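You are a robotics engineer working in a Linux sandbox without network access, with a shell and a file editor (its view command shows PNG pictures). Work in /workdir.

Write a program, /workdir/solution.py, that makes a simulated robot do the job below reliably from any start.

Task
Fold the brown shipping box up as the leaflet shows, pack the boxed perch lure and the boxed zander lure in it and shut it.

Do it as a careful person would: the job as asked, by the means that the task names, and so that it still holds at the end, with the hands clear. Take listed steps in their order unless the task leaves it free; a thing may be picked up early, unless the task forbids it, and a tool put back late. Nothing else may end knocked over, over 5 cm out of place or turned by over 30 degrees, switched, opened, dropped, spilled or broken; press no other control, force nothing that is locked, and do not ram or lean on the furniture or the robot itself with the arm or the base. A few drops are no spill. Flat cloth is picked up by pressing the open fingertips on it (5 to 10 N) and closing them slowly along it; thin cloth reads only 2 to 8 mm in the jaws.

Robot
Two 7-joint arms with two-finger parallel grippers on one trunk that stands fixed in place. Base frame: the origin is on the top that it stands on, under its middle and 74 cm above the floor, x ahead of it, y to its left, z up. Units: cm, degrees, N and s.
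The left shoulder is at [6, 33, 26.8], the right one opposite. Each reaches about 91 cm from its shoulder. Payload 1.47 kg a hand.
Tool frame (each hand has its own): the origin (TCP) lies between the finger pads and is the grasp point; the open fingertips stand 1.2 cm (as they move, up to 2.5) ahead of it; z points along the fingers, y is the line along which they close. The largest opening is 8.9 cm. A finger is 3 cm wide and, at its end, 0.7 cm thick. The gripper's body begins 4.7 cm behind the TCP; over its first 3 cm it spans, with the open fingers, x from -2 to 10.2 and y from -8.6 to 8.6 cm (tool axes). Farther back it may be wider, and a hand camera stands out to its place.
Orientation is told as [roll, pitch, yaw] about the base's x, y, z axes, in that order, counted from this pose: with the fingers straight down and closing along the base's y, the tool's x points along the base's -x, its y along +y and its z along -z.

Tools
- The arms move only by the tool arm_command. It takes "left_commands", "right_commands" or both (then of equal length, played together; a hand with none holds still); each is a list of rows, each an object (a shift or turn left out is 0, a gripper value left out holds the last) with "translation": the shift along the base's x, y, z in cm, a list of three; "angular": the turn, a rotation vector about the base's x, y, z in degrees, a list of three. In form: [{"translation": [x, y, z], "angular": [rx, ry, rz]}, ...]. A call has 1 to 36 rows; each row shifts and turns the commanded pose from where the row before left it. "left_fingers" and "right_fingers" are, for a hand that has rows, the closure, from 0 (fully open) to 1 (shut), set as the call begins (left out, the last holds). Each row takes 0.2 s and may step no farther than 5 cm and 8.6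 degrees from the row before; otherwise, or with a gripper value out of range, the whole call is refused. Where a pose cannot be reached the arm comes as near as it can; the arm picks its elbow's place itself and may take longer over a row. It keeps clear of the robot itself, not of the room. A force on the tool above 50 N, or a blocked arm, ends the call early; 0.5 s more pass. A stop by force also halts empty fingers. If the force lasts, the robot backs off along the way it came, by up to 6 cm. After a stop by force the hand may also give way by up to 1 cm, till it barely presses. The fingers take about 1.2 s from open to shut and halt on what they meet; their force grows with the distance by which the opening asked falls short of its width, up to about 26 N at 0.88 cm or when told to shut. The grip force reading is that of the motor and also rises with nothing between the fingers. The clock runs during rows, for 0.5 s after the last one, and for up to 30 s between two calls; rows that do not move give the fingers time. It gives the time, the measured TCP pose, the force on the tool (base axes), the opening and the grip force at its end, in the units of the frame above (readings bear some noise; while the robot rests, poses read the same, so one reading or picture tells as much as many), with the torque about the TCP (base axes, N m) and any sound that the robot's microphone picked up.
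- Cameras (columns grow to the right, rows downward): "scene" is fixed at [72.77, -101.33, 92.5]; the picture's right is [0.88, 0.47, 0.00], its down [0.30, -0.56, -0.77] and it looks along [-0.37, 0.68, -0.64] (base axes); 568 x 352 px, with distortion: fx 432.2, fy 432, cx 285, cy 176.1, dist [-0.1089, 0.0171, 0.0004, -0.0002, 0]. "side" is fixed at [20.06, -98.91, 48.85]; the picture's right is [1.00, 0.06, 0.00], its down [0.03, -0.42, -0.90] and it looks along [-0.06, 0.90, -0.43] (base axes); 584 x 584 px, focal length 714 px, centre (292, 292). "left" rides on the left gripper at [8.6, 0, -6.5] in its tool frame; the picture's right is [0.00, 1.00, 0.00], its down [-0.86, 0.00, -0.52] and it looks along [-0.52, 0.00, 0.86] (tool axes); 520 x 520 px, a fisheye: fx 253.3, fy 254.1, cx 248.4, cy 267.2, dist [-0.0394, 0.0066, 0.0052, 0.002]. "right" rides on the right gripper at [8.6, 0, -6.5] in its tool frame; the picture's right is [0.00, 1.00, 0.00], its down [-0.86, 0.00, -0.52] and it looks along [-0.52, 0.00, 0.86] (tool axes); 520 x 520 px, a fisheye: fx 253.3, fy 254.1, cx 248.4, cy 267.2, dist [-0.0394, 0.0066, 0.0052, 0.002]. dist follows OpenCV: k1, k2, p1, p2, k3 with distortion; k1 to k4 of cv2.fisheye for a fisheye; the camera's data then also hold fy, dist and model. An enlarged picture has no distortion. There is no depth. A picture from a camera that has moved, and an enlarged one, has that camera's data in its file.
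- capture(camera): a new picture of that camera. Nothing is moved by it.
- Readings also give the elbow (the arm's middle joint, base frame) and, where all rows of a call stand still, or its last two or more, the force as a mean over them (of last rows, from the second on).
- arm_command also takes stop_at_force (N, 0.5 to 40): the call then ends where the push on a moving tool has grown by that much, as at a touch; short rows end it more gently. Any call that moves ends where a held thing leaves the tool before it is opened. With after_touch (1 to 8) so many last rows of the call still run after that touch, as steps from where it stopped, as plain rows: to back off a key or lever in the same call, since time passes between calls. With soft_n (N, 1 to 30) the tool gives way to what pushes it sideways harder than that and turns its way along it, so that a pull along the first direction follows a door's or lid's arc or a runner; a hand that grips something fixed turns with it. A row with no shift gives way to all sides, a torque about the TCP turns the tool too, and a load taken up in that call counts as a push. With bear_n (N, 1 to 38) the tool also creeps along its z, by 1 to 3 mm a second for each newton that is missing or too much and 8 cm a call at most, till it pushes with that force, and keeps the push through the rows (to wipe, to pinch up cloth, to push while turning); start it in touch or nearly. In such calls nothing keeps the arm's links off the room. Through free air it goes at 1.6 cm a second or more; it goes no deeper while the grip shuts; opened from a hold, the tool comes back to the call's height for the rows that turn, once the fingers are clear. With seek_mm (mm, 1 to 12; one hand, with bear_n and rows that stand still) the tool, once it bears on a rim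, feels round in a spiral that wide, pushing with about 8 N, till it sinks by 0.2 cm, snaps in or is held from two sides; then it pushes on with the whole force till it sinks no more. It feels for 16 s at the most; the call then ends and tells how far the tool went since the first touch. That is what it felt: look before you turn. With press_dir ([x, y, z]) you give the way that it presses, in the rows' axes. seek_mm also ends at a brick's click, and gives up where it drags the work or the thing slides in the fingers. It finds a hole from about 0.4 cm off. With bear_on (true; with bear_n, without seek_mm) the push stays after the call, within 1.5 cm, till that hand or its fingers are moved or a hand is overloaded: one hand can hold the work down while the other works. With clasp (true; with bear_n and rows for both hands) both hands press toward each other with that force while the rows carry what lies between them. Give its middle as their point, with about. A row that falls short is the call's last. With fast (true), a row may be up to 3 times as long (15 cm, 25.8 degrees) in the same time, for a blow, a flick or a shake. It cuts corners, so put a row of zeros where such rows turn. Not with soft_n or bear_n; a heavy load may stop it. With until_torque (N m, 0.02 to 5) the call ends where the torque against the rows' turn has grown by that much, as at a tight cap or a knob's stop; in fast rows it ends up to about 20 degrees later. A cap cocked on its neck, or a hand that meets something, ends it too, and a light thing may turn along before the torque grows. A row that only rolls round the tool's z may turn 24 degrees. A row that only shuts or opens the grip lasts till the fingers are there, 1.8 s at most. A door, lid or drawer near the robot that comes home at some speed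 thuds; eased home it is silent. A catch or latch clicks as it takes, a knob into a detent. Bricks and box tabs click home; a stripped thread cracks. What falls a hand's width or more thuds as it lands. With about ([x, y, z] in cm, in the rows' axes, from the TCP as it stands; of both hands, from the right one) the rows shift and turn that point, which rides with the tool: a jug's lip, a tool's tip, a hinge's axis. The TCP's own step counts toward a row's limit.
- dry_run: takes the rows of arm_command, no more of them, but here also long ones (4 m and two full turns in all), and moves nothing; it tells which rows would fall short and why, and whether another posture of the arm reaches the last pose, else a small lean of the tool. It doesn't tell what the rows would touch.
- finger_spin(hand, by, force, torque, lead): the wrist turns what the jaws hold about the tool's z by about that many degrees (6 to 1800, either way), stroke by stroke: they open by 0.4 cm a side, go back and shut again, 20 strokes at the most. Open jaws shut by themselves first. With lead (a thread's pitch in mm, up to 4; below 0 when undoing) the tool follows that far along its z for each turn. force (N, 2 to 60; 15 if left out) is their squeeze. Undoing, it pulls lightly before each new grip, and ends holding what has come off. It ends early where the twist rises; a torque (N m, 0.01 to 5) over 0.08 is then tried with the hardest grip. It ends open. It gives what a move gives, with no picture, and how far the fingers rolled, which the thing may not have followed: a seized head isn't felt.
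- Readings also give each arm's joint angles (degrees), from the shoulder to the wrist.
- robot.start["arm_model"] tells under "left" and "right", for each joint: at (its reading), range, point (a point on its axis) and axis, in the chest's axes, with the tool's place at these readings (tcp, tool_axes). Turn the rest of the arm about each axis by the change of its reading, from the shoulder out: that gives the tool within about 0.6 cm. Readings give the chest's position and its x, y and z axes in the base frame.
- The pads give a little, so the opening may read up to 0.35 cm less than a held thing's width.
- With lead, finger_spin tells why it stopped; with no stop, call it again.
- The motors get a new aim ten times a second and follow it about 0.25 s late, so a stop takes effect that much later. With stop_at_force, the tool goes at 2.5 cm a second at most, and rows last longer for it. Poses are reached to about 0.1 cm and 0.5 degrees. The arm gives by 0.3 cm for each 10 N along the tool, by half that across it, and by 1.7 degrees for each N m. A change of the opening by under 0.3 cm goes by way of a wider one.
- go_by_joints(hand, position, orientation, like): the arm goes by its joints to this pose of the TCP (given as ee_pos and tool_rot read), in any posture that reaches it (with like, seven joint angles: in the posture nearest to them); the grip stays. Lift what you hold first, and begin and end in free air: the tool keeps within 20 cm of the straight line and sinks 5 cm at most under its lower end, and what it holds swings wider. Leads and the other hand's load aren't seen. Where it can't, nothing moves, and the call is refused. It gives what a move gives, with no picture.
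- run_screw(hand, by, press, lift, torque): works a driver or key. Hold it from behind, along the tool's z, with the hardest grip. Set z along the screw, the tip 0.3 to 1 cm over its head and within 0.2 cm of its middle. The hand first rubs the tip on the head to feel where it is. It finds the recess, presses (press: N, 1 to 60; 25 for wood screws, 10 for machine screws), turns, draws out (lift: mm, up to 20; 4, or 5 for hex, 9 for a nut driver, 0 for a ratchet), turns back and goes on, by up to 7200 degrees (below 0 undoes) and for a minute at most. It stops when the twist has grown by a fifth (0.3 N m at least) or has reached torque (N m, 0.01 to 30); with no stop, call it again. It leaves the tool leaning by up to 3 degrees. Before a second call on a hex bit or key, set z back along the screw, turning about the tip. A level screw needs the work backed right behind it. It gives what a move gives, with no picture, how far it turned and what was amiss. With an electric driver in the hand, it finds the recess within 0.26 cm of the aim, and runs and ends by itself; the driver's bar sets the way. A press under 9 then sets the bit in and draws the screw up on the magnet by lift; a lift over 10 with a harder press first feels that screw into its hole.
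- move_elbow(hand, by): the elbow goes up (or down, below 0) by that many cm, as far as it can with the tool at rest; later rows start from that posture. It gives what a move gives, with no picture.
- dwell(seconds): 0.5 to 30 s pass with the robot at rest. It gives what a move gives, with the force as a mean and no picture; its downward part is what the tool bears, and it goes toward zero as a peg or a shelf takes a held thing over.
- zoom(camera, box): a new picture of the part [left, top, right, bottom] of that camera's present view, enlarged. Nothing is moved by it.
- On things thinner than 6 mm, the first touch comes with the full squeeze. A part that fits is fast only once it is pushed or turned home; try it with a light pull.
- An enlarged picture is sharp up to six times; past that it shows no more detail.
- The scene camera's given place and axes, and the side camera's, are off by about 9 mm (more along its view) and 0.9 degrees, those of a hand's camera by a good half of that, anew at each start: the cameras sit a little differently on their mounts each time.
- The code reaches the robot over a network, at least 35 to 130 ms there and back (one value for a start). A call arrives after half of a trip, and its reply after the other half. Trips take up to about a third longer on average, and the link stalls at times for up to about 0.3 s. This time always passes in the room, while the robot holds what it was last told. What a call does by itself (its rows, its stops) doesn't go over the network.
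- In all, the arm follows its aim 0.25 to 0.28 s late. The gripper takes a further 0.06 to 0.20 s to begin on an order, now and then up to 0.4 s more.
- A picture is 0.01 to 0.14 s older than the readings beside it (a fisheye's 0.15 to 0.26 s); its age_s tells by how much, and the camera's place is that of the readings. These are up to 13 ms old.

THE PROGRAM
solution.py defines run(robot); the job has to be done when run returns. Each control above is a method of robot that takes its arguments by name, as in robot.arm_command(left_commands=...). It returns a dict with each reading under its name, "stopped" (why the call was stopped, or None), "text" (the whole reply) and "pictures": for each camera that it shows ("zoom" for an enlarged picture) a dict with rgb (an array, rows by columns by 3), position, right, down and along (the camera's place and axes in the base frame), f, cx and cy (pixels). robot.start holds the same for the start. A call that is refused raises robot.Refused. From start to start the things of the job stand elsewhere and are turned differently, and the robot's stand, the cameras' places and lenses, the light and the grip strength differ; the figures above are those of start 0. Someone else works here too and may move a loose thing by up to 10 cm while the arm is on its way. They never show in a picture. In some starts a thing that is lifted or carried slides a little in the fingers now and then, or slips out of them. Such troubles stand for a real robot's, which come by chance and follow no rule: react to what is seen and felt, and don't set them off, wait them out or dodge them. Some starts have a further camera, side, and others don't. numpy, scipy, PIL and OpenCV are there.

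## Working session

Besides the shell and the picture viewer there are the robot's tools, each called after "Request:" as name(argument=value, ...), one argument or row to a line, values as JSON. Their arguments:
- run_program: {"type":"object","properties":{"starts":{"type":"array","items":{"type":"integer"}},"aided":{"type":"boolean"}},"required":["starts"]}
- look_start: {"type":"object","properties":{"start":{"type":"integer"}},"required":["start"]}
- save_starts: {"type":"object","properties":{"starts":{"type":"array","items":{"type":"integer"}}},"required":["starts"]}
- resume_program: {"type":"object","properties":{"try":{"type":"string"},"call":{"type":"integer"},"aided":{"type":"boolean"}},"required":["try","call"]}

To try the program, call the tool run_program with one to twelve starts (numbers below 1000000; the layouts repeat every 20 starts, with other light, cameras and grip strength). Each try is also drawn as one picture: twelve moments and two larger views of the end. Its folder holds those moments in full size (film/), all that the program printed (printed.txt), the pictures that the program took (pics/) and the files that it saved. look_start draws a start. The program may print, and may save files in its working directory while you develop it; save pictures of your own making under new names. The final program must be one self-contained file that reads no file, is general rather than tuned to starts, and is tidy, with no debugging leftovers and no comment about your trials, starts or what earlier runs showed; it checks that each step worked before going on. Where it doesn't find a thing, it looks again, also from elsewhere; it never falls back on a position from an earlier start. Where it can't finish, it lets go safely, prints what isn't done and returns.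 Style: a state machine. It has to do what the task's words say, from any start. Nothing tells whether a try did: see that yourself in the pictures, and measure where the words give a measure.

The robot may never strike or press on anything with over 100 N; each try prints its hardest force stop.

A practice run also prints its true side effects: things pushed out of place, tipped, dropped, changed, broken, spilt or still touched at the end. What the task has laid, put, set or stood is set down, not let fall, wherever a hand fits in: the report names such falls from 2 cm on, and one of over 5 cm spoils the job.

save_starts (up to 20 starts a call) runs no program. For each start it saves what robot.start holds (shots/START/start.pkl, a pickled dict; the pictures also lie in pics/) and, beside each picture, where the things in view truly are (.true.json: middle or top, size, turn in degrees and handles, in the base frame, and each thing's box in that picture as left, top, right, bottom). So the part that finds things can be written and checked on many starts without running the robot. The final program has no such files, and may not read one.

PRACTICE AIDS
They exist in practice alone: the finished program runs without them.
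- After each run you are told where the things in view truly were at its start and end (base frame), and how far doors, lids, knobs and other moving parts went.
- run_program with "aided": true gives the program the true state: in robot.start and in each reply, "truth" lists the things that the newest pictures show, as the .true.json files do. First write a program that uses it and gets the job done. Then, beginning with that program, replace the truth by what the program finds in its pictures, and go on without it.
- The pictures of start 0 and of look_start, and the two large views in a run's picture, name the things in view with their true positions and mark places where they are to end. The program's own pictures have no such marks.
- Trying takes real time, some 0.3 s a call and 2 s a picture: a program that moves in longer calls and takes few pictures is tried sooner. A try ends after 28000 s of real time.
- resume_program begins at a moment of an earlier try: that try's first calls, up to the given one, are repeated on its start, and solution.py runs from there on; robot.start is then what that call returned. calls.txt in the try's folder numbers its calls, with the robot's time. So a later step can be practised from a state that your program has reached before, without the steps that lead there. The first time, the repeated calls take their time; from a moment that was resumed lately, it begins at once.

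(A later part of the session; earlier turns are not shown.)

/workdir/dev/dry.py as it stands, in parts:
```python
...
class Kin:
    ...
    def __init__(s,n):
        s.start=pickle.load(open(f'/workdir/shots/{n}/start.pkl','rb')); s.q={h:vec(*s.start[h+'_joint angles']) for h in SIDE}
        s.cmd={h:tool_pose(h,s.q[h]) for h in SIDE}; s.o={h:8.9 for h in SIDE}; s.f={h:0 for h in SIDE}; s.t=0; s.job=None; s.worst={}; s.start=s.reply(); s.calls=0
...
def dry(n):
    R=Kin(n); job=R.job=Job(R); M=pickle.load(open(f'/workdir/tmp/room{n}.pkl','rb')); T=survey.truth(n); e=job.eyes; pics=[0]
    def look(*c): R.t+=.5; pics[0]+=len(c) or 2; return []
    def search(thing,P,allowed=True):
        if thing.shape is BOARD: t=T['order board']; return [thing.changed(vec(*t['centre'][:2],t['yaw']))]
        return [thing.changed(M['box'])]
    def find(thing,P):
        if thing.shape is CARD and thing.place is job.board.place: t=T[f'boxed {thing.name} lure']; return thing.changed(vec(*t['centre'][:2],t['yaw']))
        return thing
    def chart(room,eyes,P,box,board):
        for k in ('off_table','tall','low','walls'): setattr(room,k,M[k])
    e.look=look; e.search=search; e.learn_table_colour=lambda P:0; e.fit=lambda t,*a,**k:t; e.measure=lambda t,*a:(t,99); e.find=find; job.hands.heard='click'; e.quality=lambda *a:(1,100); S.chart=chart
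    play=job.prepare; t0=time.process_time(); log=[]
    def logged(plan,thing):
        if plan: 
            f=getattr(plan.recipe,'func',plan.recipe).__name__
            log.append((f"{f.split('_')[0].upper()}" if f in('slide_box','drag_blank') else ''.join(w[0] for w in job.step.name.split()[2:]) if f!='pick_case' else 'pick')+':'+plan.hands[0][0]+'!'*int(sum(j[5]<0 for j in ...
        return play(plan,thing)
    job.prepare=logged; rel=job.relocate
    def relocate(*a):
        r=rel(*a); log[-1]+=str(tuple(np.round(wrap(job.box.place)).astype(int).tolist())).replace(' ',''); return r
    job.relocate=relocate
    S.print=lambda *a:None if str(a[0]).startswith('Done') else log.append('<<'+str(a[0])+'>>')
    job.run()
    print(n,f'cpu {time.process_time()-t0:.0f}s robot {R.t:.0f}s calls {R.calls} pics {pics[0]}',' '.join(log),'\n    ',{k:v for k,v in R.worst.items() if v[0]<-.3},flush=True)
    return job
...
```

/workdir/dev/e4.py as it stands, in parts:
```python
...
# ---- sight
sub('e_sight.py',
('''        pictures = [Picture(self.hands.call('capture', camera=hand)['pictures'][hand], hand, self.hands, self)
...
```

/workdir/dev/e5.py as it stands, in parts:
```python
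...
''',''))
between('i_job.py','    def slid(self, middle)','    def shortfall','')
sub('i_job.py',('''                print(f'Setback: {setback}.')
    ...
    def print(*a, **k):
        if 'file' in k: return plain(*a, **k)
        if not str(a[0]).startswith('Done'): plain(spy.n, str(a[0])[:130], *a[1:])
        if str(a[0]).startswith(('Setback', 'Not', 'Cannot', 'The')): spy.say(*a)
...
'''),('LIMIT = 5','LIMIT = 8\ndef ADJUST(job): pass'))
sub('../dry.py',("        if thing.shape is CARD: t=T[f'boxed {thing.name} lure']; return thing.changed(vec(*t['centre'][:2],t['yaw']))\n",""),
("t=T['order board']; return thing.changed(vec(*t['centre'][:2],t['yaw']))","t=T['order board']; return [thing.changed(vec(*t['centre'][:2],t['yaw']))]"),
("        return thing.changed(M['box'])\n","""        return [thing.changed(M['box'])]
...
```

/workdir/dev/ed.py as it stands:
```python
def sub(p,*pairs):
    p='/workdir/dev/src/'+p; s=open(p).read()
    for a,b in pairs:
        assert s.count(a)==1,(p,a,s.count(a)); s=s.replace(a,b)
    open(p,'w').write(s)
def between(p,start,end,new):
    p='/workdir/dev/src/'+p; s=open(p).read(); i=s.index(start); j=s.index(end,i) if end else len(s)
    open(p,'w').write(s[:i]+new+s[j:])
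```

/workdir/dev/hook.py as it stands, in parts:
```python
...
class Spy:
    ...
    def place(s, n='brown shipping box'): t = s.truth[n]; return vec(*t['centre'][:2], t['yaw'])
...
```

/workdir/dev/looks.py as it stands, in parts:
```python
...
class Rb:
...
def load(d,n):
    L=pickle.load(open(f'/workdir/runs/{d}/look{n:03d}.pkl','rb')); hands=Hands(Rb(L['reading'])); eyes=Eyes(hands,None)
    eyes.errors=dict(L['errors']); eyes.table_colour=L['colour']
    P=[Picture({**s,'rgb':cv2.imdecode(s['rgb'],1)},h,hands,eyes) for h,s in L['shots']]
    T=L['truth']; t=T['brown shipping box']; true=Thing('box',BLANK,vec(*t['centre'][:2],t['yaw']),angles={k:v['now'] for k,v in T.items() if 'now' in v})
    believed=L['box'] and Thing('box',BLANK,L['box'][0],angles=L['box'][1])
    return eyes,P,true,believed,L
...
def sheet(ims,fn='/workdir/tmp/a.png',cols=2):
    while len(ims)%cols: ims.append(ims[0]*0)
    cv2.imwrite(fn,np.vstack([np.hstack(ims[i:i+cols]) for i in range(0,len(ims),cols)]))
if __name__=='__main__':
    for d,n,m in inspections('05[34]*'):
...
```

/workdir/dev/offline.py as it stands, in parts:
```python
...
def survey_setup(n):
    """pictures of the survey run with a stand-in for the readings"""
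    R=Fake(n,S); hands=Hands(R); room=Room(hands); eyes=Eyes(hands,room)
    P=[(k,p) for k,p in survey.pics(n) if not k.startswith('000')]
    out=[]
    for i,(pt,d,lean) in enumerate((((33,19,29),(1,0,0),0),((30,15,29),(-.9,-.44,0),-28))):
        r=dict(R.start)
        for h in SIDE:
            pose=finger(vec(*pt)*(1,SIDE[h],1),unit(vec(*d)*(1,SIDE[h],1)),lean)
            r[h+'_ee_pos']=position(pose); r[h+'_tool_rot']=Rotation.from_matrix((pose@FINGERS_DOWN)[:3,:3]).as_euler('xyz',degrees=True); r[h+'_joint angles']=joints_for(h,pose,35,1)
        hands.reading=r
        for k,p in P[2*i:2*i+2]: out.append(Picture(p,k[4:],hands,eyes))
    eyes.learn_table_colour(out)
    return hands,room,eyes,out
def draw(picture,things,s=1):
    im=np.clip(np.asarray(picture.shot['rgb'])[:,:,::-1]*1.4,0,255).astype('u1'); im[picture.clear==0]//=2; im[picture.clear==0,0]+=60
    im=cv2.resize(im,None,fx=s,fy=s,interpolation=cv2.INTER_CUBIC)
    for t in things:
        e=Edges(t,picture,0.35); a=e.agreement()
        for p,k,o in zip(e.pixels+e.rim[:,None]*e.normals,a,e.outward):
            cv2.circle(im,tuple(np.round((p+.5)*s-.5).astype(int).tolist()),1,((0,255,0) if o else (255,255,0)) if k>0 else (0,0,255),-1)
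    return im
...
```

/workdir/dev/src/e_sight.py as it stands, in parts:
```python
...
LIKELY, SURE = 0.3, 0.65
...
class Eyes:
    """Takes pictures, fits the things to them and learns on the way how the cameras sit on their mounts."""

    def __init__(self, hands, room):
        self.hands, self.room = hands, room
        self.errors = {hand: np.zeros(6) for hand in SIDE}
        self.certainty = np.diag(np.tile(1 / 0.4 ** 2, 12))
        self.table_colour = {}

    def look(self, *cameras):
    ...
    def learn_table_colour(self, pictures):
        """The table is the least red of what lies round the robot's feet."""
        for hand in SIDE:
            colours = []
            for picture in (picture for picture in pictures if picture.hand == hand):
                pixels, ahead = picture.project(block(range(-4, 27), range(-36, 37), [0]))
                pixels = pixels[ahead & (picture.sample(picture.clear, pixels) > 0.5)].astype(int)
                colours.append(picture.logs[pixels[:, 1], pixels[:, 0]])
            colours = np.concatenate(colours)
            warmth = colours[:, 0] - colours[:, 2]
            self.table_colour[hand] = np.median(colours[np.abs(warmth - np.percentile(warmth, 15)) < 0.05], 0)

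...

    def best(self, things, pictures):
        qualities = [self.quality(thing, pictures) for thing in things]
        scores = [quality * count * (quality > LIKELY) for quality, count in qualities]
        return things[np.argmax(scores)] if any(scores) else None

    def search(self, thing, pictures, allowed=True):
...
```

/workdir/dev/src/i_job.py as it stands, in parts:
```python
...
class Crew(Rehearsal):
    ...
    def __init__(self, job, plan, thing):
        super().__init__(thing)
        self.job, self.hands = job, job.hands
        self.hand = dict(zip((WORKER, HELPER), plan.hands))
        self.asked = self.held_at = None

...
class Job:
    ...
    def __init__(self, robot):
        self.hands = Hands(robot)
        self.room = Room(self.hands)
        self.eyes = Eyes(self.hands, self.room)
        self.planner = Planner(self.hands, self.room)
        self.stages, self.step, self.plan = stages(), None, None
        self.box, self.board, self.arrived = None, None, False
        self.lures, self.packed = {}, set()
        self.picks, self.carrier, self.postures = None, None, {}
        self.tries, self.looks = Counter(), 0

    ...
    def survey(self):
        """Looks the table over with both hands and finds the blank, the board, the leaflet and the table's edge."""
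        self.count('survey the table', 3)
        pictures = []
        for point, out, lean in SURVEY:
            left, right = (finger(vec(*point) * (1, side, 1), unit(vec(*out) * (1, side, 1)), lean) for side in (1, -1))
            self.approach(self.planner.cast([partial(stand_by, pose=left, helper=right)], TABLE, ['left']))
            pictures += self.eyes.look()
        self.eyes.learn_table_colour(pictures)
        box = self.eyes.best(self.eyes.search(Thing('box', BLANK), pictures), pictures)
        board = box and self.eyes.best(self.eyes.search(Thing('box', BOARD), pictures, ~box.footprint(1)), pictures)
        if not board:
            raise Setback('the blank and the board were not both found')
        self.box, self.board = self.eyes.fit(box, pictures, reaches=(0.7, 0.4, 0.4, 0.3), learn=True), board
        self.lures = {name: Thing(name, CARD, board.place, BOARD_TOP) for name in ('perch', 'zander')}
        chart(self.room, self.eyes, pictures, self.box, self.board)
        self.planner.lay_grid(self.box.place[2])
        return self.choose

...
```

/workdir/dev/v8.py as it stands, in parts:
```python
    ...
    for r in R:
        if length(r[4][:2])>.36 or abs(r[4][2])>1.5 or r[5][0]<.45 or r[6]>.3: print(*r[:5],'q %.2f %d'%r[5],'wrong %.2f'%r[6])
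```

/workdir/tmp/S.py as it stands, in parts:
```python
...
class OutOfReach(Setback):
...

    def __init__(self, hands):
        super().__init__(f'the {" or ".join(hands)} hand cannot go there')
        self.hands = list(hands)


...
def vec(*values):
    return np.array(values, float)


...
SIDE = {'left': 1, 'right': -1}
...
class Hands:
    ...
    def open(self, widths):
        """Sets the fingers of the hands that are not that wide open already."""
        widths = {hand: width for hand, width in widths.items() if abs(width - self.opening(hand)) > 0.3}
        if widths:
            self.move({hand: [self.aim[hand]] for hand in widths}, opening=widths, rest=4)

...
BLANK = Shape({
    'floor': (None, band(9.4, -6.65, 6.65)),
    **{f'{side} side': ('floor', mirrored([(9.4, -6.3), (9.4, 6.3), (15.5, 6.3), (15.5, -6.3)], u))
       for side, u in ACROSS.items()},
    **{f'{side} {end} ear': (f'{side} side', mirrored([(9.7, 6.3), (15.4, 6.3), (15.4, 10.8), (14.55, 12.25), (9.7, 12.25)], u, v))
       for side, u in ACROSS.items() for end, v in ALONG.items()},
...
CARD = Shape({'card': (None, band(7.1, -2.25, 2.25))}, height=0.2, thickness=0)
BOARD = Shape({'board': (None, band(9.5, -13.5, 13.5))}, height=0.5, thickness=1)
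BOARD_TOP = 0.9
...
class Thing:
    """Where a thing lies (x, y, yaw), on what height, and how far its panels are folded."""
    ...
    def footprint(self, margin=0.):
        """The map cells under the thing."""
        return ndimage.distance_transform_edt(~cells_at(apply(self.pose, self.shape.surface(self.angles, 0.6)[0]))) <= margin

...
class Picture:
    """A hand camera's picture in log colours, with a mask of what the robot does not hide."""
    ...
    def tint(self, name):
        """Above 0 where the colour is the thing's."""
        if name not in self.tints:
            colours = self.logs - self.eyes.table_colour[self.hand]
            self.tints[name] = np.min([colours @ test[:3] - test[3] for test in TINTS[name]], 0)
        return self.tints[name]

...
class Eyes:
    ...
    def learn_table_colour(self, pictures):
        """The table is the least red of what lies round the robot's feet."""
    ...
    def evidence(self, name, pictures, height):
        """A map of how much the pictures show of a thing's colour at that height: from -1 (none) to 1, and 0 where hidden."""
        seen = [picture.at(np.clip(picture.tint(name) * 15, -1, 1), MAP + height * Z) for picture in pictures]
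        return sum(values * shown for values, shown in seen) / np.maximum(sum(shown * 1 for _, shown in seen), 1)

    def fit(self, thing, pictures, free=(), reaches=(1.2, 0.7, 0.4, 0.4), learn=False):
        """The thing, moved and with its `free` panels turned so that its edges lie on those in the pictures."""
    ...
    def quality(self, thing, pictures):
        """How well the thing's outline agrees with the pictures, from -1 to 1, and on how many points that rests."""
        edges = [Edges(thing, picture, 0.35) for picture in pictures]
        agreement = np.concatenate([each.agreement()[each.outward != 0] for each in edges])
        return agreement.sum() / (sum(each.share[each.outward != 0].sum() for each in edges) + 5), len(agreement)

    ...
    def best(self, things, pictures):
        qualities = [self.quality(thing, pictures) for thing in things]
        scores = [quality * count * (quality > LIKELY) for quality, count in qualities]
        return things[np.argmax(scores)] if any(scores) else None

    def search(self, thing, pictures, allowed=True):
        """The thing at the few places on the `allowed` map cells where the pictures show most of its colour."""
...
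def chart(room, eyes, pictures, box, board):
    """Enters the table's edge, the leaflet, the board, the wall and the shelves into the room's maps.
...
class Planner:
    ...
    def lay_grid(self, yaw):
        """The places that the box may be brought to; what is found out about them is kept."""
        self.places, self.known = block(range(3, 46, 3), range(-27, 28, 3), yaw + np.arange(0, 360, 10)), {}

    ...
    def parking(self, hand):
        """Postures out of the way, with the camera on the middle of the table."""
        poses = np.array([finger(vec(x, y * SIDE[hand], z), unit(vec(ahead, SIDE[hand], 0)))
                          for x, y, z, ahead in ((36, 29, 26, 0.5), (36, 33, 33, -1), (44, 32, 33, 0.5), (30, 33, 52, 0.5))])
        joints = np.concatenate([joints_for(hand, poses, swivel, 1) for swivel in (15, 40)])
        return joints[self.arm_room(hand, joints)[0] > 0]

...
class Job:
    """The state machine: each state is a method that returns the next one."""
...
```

```bash
cd /workdir/dev
cat > rebuild.py <<'E'
"""a Job as after the survey of a logged run"""
from looks import *
def rebuilt(d,quiet=True):
    Ls=[pickle.load(open(f'/workdir/runs/{d}/look{n:03d}.pkl','rb')) for n in (1,2)]
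    n=int(d.split('start')[1])%20; job=Job(Rb(pickle.load(open(f'/workdir/shots/{n}/start.pkl','rb')))); P=[]
    for L in Ls:
        job.hands.reading=L['reading']; P+=[Picture({**s,'rgb':cv2.imdecode(s['rgb'],1)},h,job.hands,job.eyes) for h,s in L['shots']]
    job.eyes.learn_table_colour(P); return job,P,Ls[1]['truth']
def surveyed(d):
    job,P,T=rebuilt(d); e=job.eyes
    box=e.best(e.search(Thing('box',BLANK),P),P); boards=e.search(Thing('box',BOARD),P,~box.footprint(1)); t=T['order board']
    print(d,'board true',t['centre'][:2],t['yaw'],'q %.2f %d'%e.quality(Thing('box',BOARD,vec(*t['centre'][:2],t['yaw'])),P),[(b.place.round(0).tolist(),'%.2f %d'%e.quality(b,P)) for b in boards])
    job.box=e.fit(box,P,reaches=(.7,.4,.4,.3),learn=True); job.board=e.best(boards,P) or boards[0]
    job.lures={name:Thing(name,CARD,job.board.place,BOARD_TOP) for name in ('perch','zander')}
    chart(job.room,e,P,job.box,job.board); job.planner.lay_grid(job.box.place[2]); return job,P,T
if __name__=='__main__':
    ims=[]
    for d in sys.argv[1:]:
        job,P,T=surveyed(d); room=job.room; ev=job.eyes.evidence('box',P,0)
        print('   parking',[len(job.planner.parking(h)) for h in SIDE],room.span)
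        im=np.stack([(ev+1)*60+30]*3,-1); im[room.off_table<0,1]+=70; im[room.low<0,0]+=100; im[room.tall<0,2]+=120; im[room.walls<0]*=(1.5,.4,1.5)
        im=cv2.resize(np.clip(im,0,255).astype('u1')[::-1,::-1],None,fx=2,fy=2,interpolation=cv2.INTER_NEAREST); cv2.putText(im,d[-2:],(5,20),0,.7,(255,255,255),2); ims.append(im)
    sheet(ims,cols=4)
E
python3 rebuild.py 056_start{20,21,22,23,25,27,29,30,33,34,36,38}; cat ../tmp/dA.txt | tail -6
```

```text
056_start20 board true [24.6, 28.9] 1.0 q 0.54 425 [([25.0, 29.0, 1.0], '0.55 422'), ([21.0, 25.0, 91.0], '0.08 363'), ([25.0, 23.0, 1.0], '0.07 439'), ([29.0, 25.0, 91.0], '-0.10 448'), ([24.0, 41.0, 1.0], '-0.11 383')]
   parking [8, 8] [45, 45]
056_start21 board true [29.0, 22.4] 174.0 q 0.65 446 [([29.0, 23.0, 174.0], '0.65 446'), ([30.0, 30.0, 174.0], '0.17 408'), ([28.0, 15.0, 174.0], '0.14 464'), ([26.0, 27.0, 84.0], '0.01 383'), ([25.0, 19.0, 84.0], '0.06 423')]
   parking [8, 2] [45, 45]
056_start22 board true [26.5, 31.3] -89.0 q 0.83 367 [([27.0, 31.0, 90.0], '0.84 373'), ([20.0, 31.0, 90.0], '0.59 322'), ([34.0, 31.0, 90.0], '0.20 409'), ([24.0, 35.0, 0.0], '0.06 391'), ([31.0, 35.0, 0.0], '0.26 391')]
   parking [8, 8] [45, 45]
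056_start23 board true [25.0, 28.6] 164.0 q 0.82 420 [([25.0, 29.0, 163.0], '0.82 419'), ([20.0, 26.0, 73.0], '0.32 372'), ([22.0, 32.0, 73.0], '0.15 340'), ([27.0, 35.0, 163.0], '0.34 389'), ([23.0, 21.0, 163.0], '0.10 448')]
   parking [8, 8] [45, 45]
056_start25 board true [18.3, -50.7] -87.0 q 0.80 326 [([12.0, -51.0, 93.0], '0.59 295'), ([18.0, -51.0, 93.0], '0.80 326'), ([-14.0, -50.0, 52.0], '-0.66 128'), ([-17.0, -48.0, 137.0], '-0.62 108'), ([-10.0, -46.0, 125.0], '-0.79 85')]
   parking [0, 8] [45, np.float64(67.13553807374947)]
056_start27 board true [27.0, 25.8] -93.0 q 0.39 412 [([27.0, 26.0, 88.0], '0.44 408'), ([20.0, 26.0, 88.0], '0.17 360'), ([31.0, 29.0, -2.0], '0.17 412'), ([24.0, 29.0, -2.0], '-0.13 413'), ([35.0, 25.0, 88.0], '-0.11 438')]
   parking [8, 8] [np.float64(48.132246355493876), 45]
056_start29 board true [28.0, 24.5] 18.0 q 0.65 441 [([28.0, 24.0, 18.0], '0.68 441'), ([30.0, 18.0, 18.0], '0.15 455'), ([33.0, 22.0, 108.0], '-0.03 462'), ([25.0, 21.0, 108.0], '-0.03 423'), ([26.0, 32.0, 18.0], '0.07 419')]
   parking [8, 8] [45, np.float64(51.93859422409851)]
056_start30 board true [9.8, 54.3] 84.0 q 0.78 236 [([10.0, 54.0, 84.0], '0.78 237'), ([13.0, 49.0, 1.0], '0.05 249'), ([16.0, 54.0, 85.0], '0.22 282'), ([0.0, 55.0, 84.0], '0.44 168'), ([9.0, 49.0, 128.0], '-0.07 196')]
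   parking [8, 8] [np.float64(67.14499852824166), 45]
056_start33 board true [8.3, -52.2] 101.0 q 0.60 270 [([-6.0, -48.0, 100.0], '-0.09 121'), ([8.0, -52.0, 101.0], '0.66 268'), ([-12.0, -49.0, 184.0], '-0.41 102'), ([-1.0, -50.0, 155.0], '-0.13 188'), ([9.0, -48.0, 11.0], '0.22 250')]
   parking [0, 8] [45, np.float64(67.16781048225675)]
16 cpu 10s robot 14s calls 4 pics 4 <<Cannot go on: there is no place for the box where the arms can do the next step.>> <<Not done: raise the right side; raise the left side; fold the right front ear in; fold the right back ear in; fold the left front ear in; fold the left back ear in; fold the front wall; crease the right wing; crease the left wing; crease the flap; raise the back wall; pack the perch lure; pack the zander lure; shut the lid.>> 
     {}
13 cpu 135s robot 449s calls 166 pics 53 DRAG:l(18,-6,14) DRAG:l(24,6,14) rs:l SLIDE:l!(33,15,84) ls:r SLIDE:l(30,15,164) lfei:l SLIDE:l!(39,9,114) rfei:l SLIDE:l(39,21,94) lbei:r! <<Cannot go on: there is no place for the box where the arms can do the next step.>> <<Not done: fold the right back ear in; fold the front wall; crease the right wing; crease the left wing; crease the flap; raise the back wall; pack the perch lure; pack the zander lure; shut the lid.>> 
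     {}
19 cpu 223s robot 923s calls 331 pics 101 DRAG:r(27,9,70) rs:l ls:r lfei:r SLIDE:r(33,-3,0) rbei:l rfei:r SLIDE:l(33,-6,-180) lbei:r SLIDE:l(33,-3,-180) fw:l f:r lw:r SLIDE:r(33,-6,0) rw:l bw:l pick:l! pl:l pick:l! zl:l l:l <<The box is folded, packed and shut.>> 
     {}Traceback (most recent call last):
  File "/workdir/dev/rebuild.py", line 19, in <module>
    job,P,T=surveyed(d); room=job.room; ev=job.eyes.evidence('box',P,0)
            ~~~~~~~~^^^
  File "/workdir/dev/rebuild.py", line 11, in surveyed
    box=e.best(e.search(Thing('box',BLANK),P),P); boards=e.search(Thing('box',BOARD),P,~box.footprint(1)); t=T['order board']
                                                                                        ^^^^^^^^^^^^^
AttributeError: 'NoneType' object has no attribute 'footprint'
```

View /workdir/tmp/a.png

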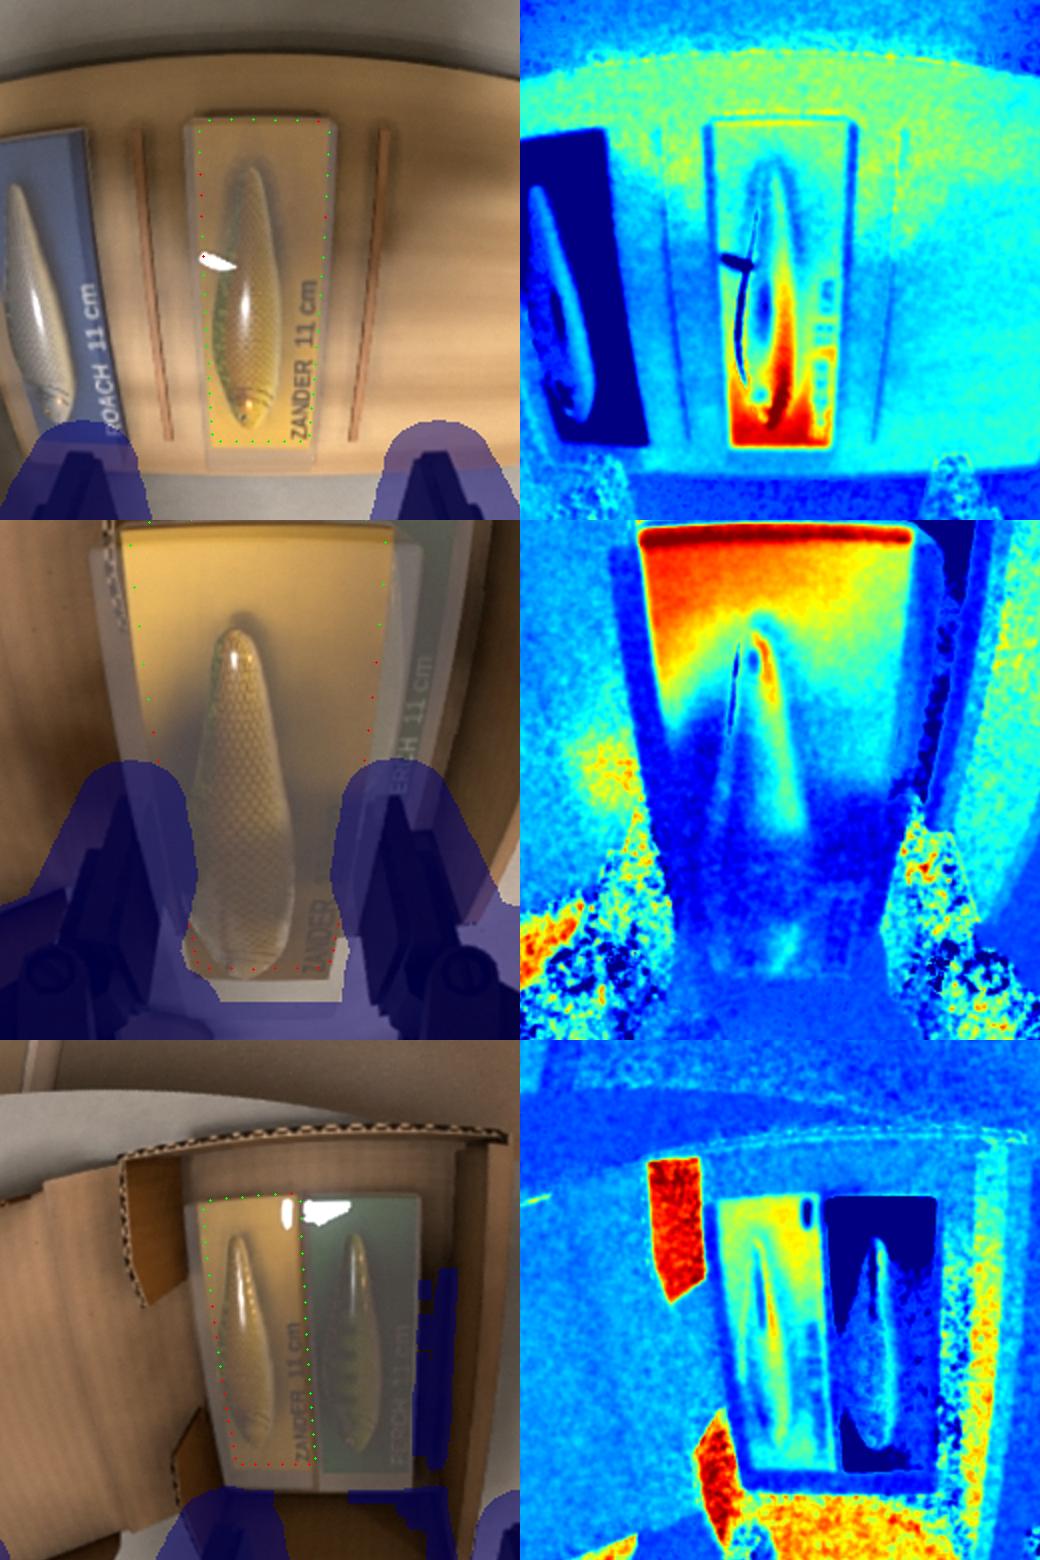

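```bash
cd /workdir/dev; cat > w1.py <<'E'
from rebuild import *
job,P,T=rebuilt(sys.argv[1]); e=job.eyes; print(e.table_colour)
t=T['brown shipping box']; true=Thing('box',BLANK,vec(*t['centre'][:2],t['yaw']))
print(e.quality(true,P),[(b.place,e.quality(b,P)) for b in e.search(Thing('box',BLANK),P)])
sheet([draw(p,[true]) for p in P]+[cv2.applyColorMap(np.clip(128+p.tint('box')*400,0,255).astype('u1'),2) for p in P],cols=4)
E
python3 w1.py 056_start34
```

```text
{'left': array([5. , 5. , 4.8], dtype=float32), 'right': array([5. , 5. , 4.9], dtype=float32)}
(np.float64(0.2051790764147761), 644) [(array([ 18.4,  15.2, 146. ]), (np.float64(0.20301499163676154), 642)), (array([ 12. ,   6.5, 323.7]), (np.float64(-0.08709132248424324), 640)), (array([17.2, 18.2,  9. ]), (np.float64(-0.41047743631687567), 610)), (array([ 18.7,  15.7, 247.9]), (np.float64(-0.478221424725442), 658)), (array([ 12.1,  29.6, 211.1]), (np.float64(-0.42439915624389507), 683))]
```

View /workdir/tmp/a.png

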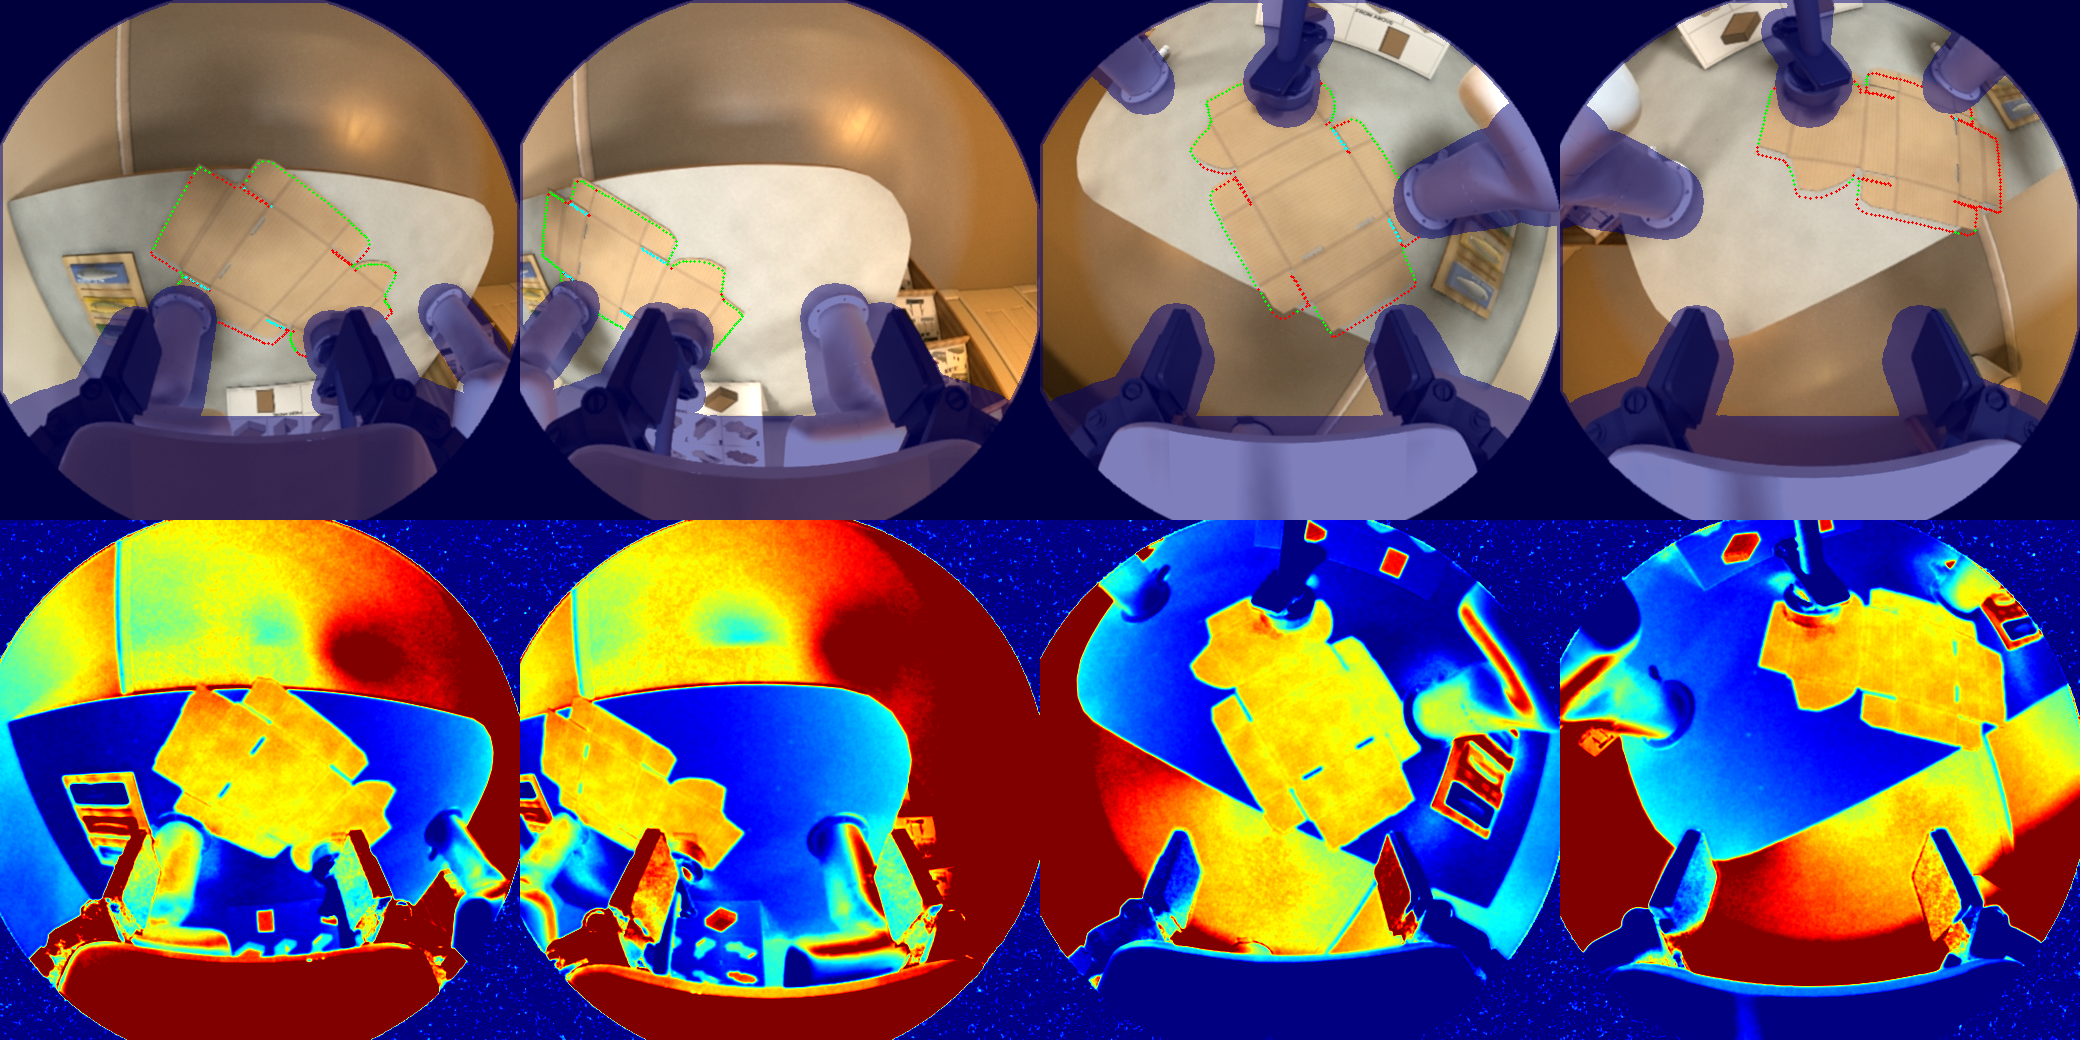

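```bash
cd /workdir/dev; cat > /tmp/e.py <<'E'
from ed import *
sub('e_sight.py',('''    def best(self, things, pictures):
        qualities = [self.quality(thing, pictures) for thing in things]
        scores = [quality * count * (quality > LIKELY) for quality, count in qualities]
        return things[np.argmax(scores)] if any(scores) else None
''','''    def best(self, things, pictures, least=LIKELY):
        qualities = [self.quality(thing, pictures) for thing in things]
        scores = [(quality * count, n) for n, (quality, count) in enumerate(qualities) if quality > least]
        return things[max(scores)[1]] if scores else None

    def calibrate(self, pictures):
        """Finds the flat blank and, by its outline, how the cameras sit; None if it is not to be seen."""
        self.errors, self.certainty = {hand: np.zeros(6) for hand in SIDE}, np.eye(12) / 0.4 ** 2
        self.learn_table_colour(pictures)
        blank = self.best(self.search(Thing('box', BLANK), pictures), pictures, -0.3)
        return blank and self.best([self.fit(blank, pictures, reaches=(1.2, 0.7, 0.4, 0.4, 0.3), learn=True)], pictures)
'''),('''    def __init__(self, hands, room):
        self.hands, self.room = hands, room
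        self.errors = {hand: np.zeros(6) for hand in SIDE}
        self.certainty = np.diag(np.tile(1 / 0.4 ** 2, 12))
        self.table_colour = {}
''','''    def __init__(self, hands):
        self.hands = hands
        self.errors, self.certainty, self.table_colour = {}, None, {}
'''),('''        """The table is the least red of what lies round the robot's feet."""
''','''        """The table is the least red of what lies round the robot's feet."""
'''))
sub('i_job.py',('''        self.eyes.learn_table_colour(pictures)
        box = self.eyes.best(self.eyes.search(Thing('box', BLANK), pictures), pictures)
        board = box and self.eyes.best(self.eyes.search(Thing('box', BOARD), pictures, ~box.footprint(1)), pictures)
''','''        box = self.eyes.calibrate(pictures)
        board = box and self.eyes.best(self.eyes.search(Thing('box', BOARD), pictures, ~box.footprint(1)), pictures, 0)
'''),('''self.box, self.board = self.eyes.fit(box, pictures, reaches=(0.7, 0.4, 0.4, 0.3), learn=True), board''','''self.box, self.board = box, board'''),('Eyes(self.hands, self.room)','Eyes(self.hands)'))
sub('../looks.py',('Eyes(hands,None)','Eyes(hands)'),('eyes.errors=dict(L[\'errors\'])','eyes.certainty=np.eye(12)*100; eyes.errors=dict(L[\'errors\'])'))
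sub('../offline.py',('eyes=Eyes(hands,room)','eyes=Eyes(hands); eyes.errors={h:np.zeros(6) for h in SIDE}'))
sub('../rebuild.py',('    job.eyes.learn_table_colour(P); return','    return'),('box=e.best(e.search(Thing(\'box\',BLANK),P),P);','box=e.calibrate(P); print("box q %.2f"%e.quality(box,P)[0],end=" ");'),('job.box=e.fit(box,P,reaches=(.7,.4,.4,.3),learn=True); job.board=e.best(boards,P) or boards[0]','job.box=box; job.board=e.best(boards,P,0)'),('for b in boards])','for b in boards[:2]])'))
sub('../dry.py',("e.learn_table_colour=lambda P:0;","e.calibrate=lambda P:Thing('box',BLANK,M['box']);"))
E
PYTHONPATH=. python3 /tmp/e.py; python3 rebuild.py 056_start{20,21,22,23,25,27,29,30,33,34,36,38}
```

```text
Traceback (most recent call last):
  File "/workdir/dev/rebuild.py", line 19, in <module>
    job,P,T=surveyed(d); room=job.room; ev=job.eyes.evidence('box',P,0)
            ~~~~~~~~^^^
  File "/workdir/dev/rebuild.py", line 10, in surveyed
    job,P,T=rebuilt(d); e=job.eyes
            ~~~~~~~^^^
  File "/workdir/dev/rebuild.py", line 7, in rebuilt
    job.hands.reading=L['reading']; P+=[Picture({**s,'rgb':cv2.imdecode(s['rgb'],1)},h,job.hands,job.eyes) for h,s in L['shots']]
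                                        ~~~~~~~^^^^^^^^^^^^^^^^^^^^^^^^^^^^^^^^^^^^^^^^^^^^^^^^^^^^^^^^^^^
  File "/workdir/tmp/S.py", line 632, in __init__
    pixels, ahead = self.project(centres)
                    ~~~~~~~~~~~~^^^^^^^^^
  File "/workdir/tmp/S.py", line 645, in project
    pose = self.pose if pose is None else pose
           ^^^^^^^^^
  File "/workdir/tmp/S.py", line 641, in pose
    error = self.eyes.errors[self.hand]
            ~~~~~~~~~~~~~~~~^^^^^^^^^^^
KeyError: 'left'
```

View /workdir/tmp/a.png

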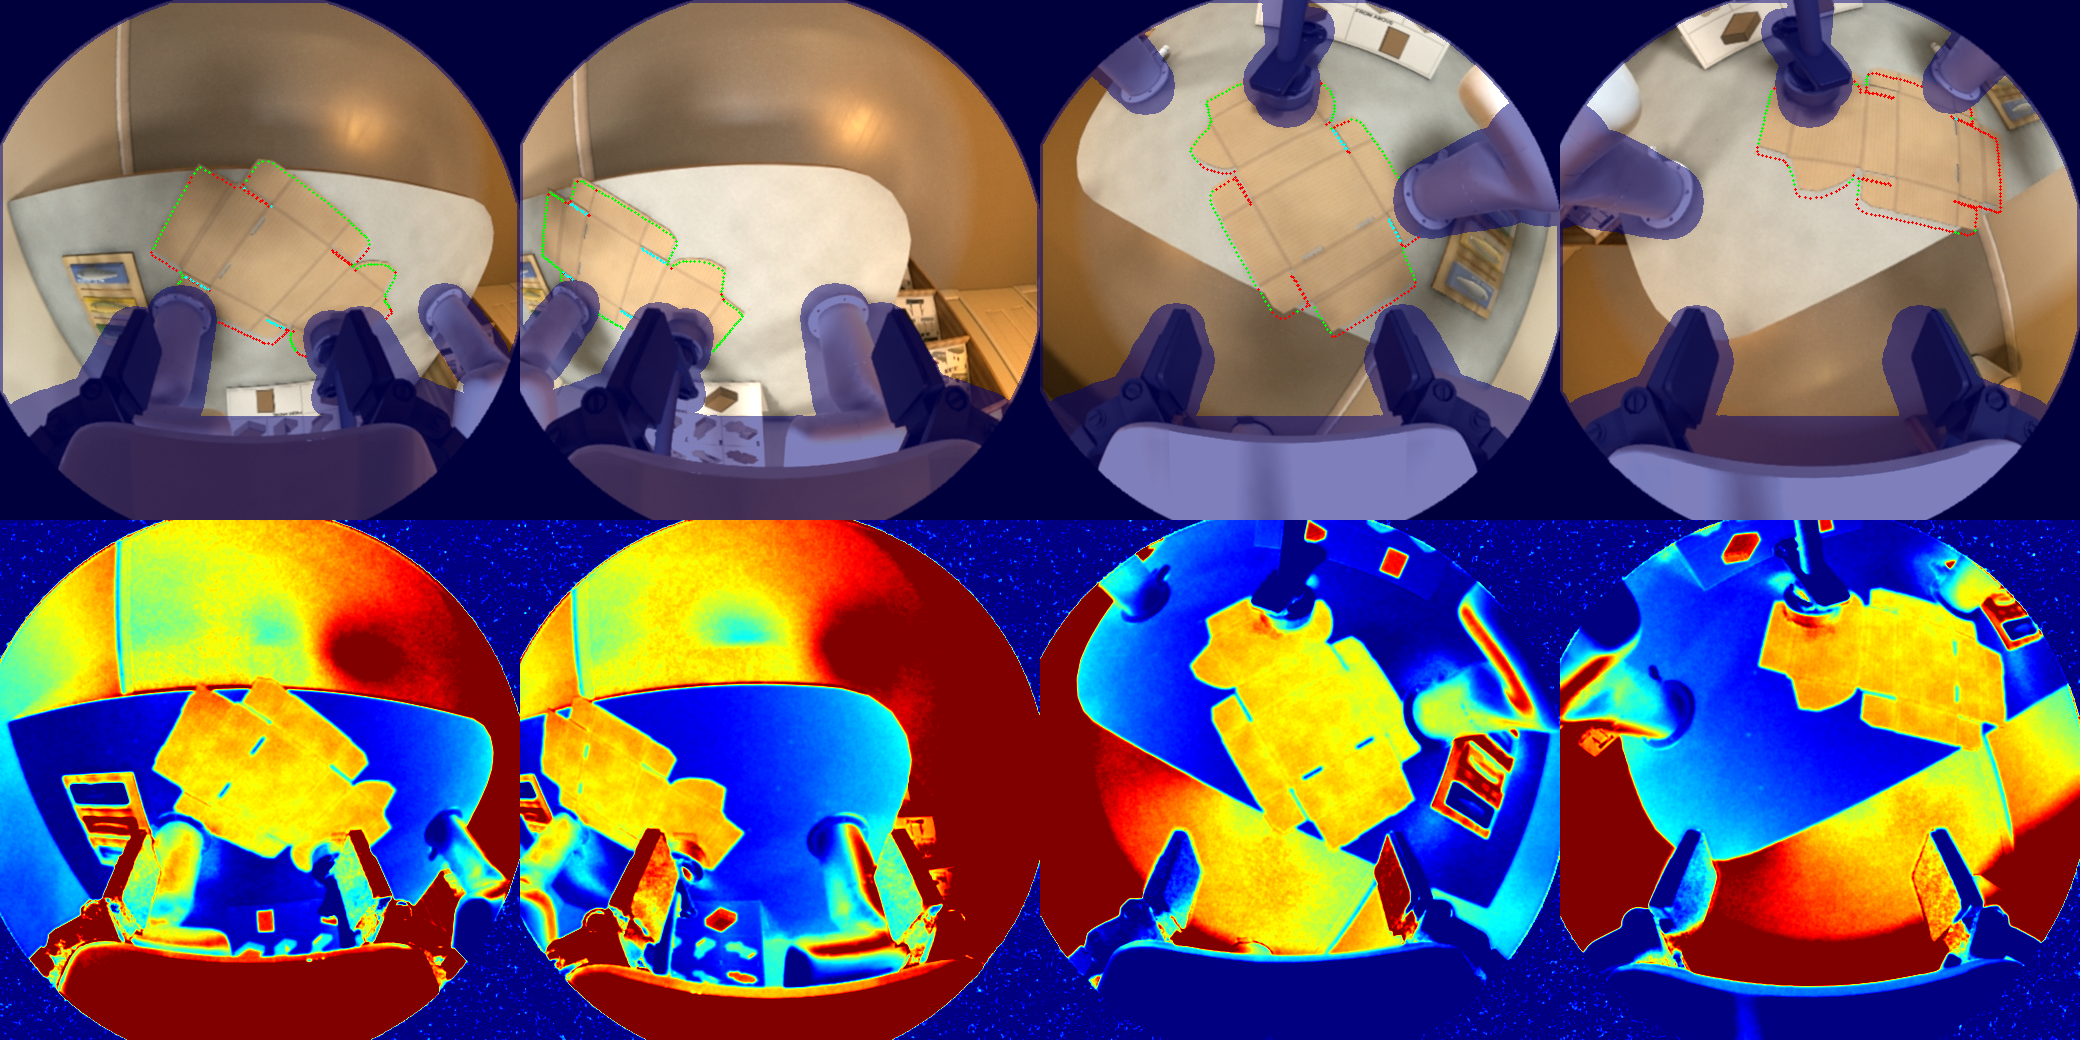

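```bash
cd /workdir/dev; cat > /tmp/e.py <<'E'
from ed import *
sub('e_sight.py',('''        self.errors, self.certainty, self.table_colour = {}, None, {}
''','''        self.errors, self.certainty, self.table_colour = dict.fromkeys(SIDE, np.zeros(6)), None, {}
'''),('''self.errors, self.certainty = {hand: np.zeros(6) for hand in SIDE}, np.eye''','''self.errors, self.certainty = dict.fromkeys(SIDE, np.zeros(6)), np.eye'''))
E
PYTHONPATH=. python3 /tmp/e.py; python3 rebuild.py 056_start{20,21,22,23,25,27,29,30,33,34,36,38}
```

```text
box q 0.97 056_start20 board true [24.6, 28.9] 1.0 q 0.86 433 [([25.0, 29.0, 1.0], '0.86 433'), ([21.0, 27.0, 91.0], '0.06 359')]
   parking [8, 8] [45, 45]
box q 0.98 056_start21 board true [29.0, 22.4] 174.0 q 0.94 446 [([29.0, 22.0, 174.0], '0.94 446'), ([25.0, 27.0, 84.0], '0.15 386')]
   parking [8, 2] [45, 45]
box q 0.98 056_start22 board true [26.5, 31.3] -89.0 q 0.95 381 [([26.0, 31.0, 91.0], '0.96 377'), ([20.0, 31.0, 91.0], '0.64 327')]
   parking [8, 8] [45, 45]
box q 0.96 056_start23 board true [25.0, 28.6] 164.0 q 0.91 431 [([25.0, 29.0, 163.0], '0.92 432'), ([20.0, 26.0, 73.0], '0.41 378')]
   parking [8, 8] [45, 45]
box q 0.97 056_start25 board true [18.3, -50.7] -87.0 q 0.87 330 [([12.0, -51.0, 93.0], '0.63 296'), ([18.0, -51.0, 93.0], '0.88 327')]
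   parking [0, 8] [45, np.float64(67.13553807374947)]
box q 0.98 056_start27 board true [27.0, 25.8] -93.0 q 0.90 410 [([27.0, 26.0, 88.0], '0.91 407'), ([20.0, 26.0, 88.0], '0.53 361')]
   parking [8, 8] [np.float64(48.132246355493876), 45]
box q 0.97 056_start29 board true [28.0, 24.5] 18.0 q 0.86 442 [([28.0, 24.0, 18.0], '0.86 442'), ([30.0, 19.0, 18.0], '0.28 456')]
   parking [8, 8] [45, np.float64(51.93859422409851)]
box q 0.98 056_start30 board true [9.8, 54.3] 84.0 q 0.83 247 [([10.0, 55.0, 84.0], '0.83 247'), ([13.0, 49.0, 4.0], '0.04 257')]
   parking [8, 8] [np.float64(67.14499852824166), 45]
box q 0.98 056_start33 board true [8.3, -52.2] 101.0 q 0.84 271 [([8.0, -52.0, 101.0], '0.84 272'), ([-2.0, -54.0, 101.0], '0.56 172')]
   parking [0, 8] [45, np.float64(67.16781048225675)]
box q 0.96 056_start34 board true [7.5, 49.5] -89.0 q 0.87 206 [([8.0, 50.0, 92.0], '0.87 206'), ([0.0, 49.0, 92.0], '0.55 173')]
   parking [8, 8] [np.float64(67.1647338666957), 45]
box q 0.98 056_start36 board true [10.5, -61.7] -14.0 q 0.83 301 [([7.0, -57.0, 76.0], '0.74 248'), ([10.0, -62.0, 166.0], '0.84 298')]
   parking [0, 8] [45, np.float64(67.17851629847964)]
box q 0.96 056_start38 board true [7.5, 56.6] 27.0 q 0.66 217 [([6.0, 52.0, 117.0], '0.79 181'), ([8.0, 57.0, 27.0], '0.67 218')]
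   parking [8, 8] [np.float64(67.20203077033885), 45]
```

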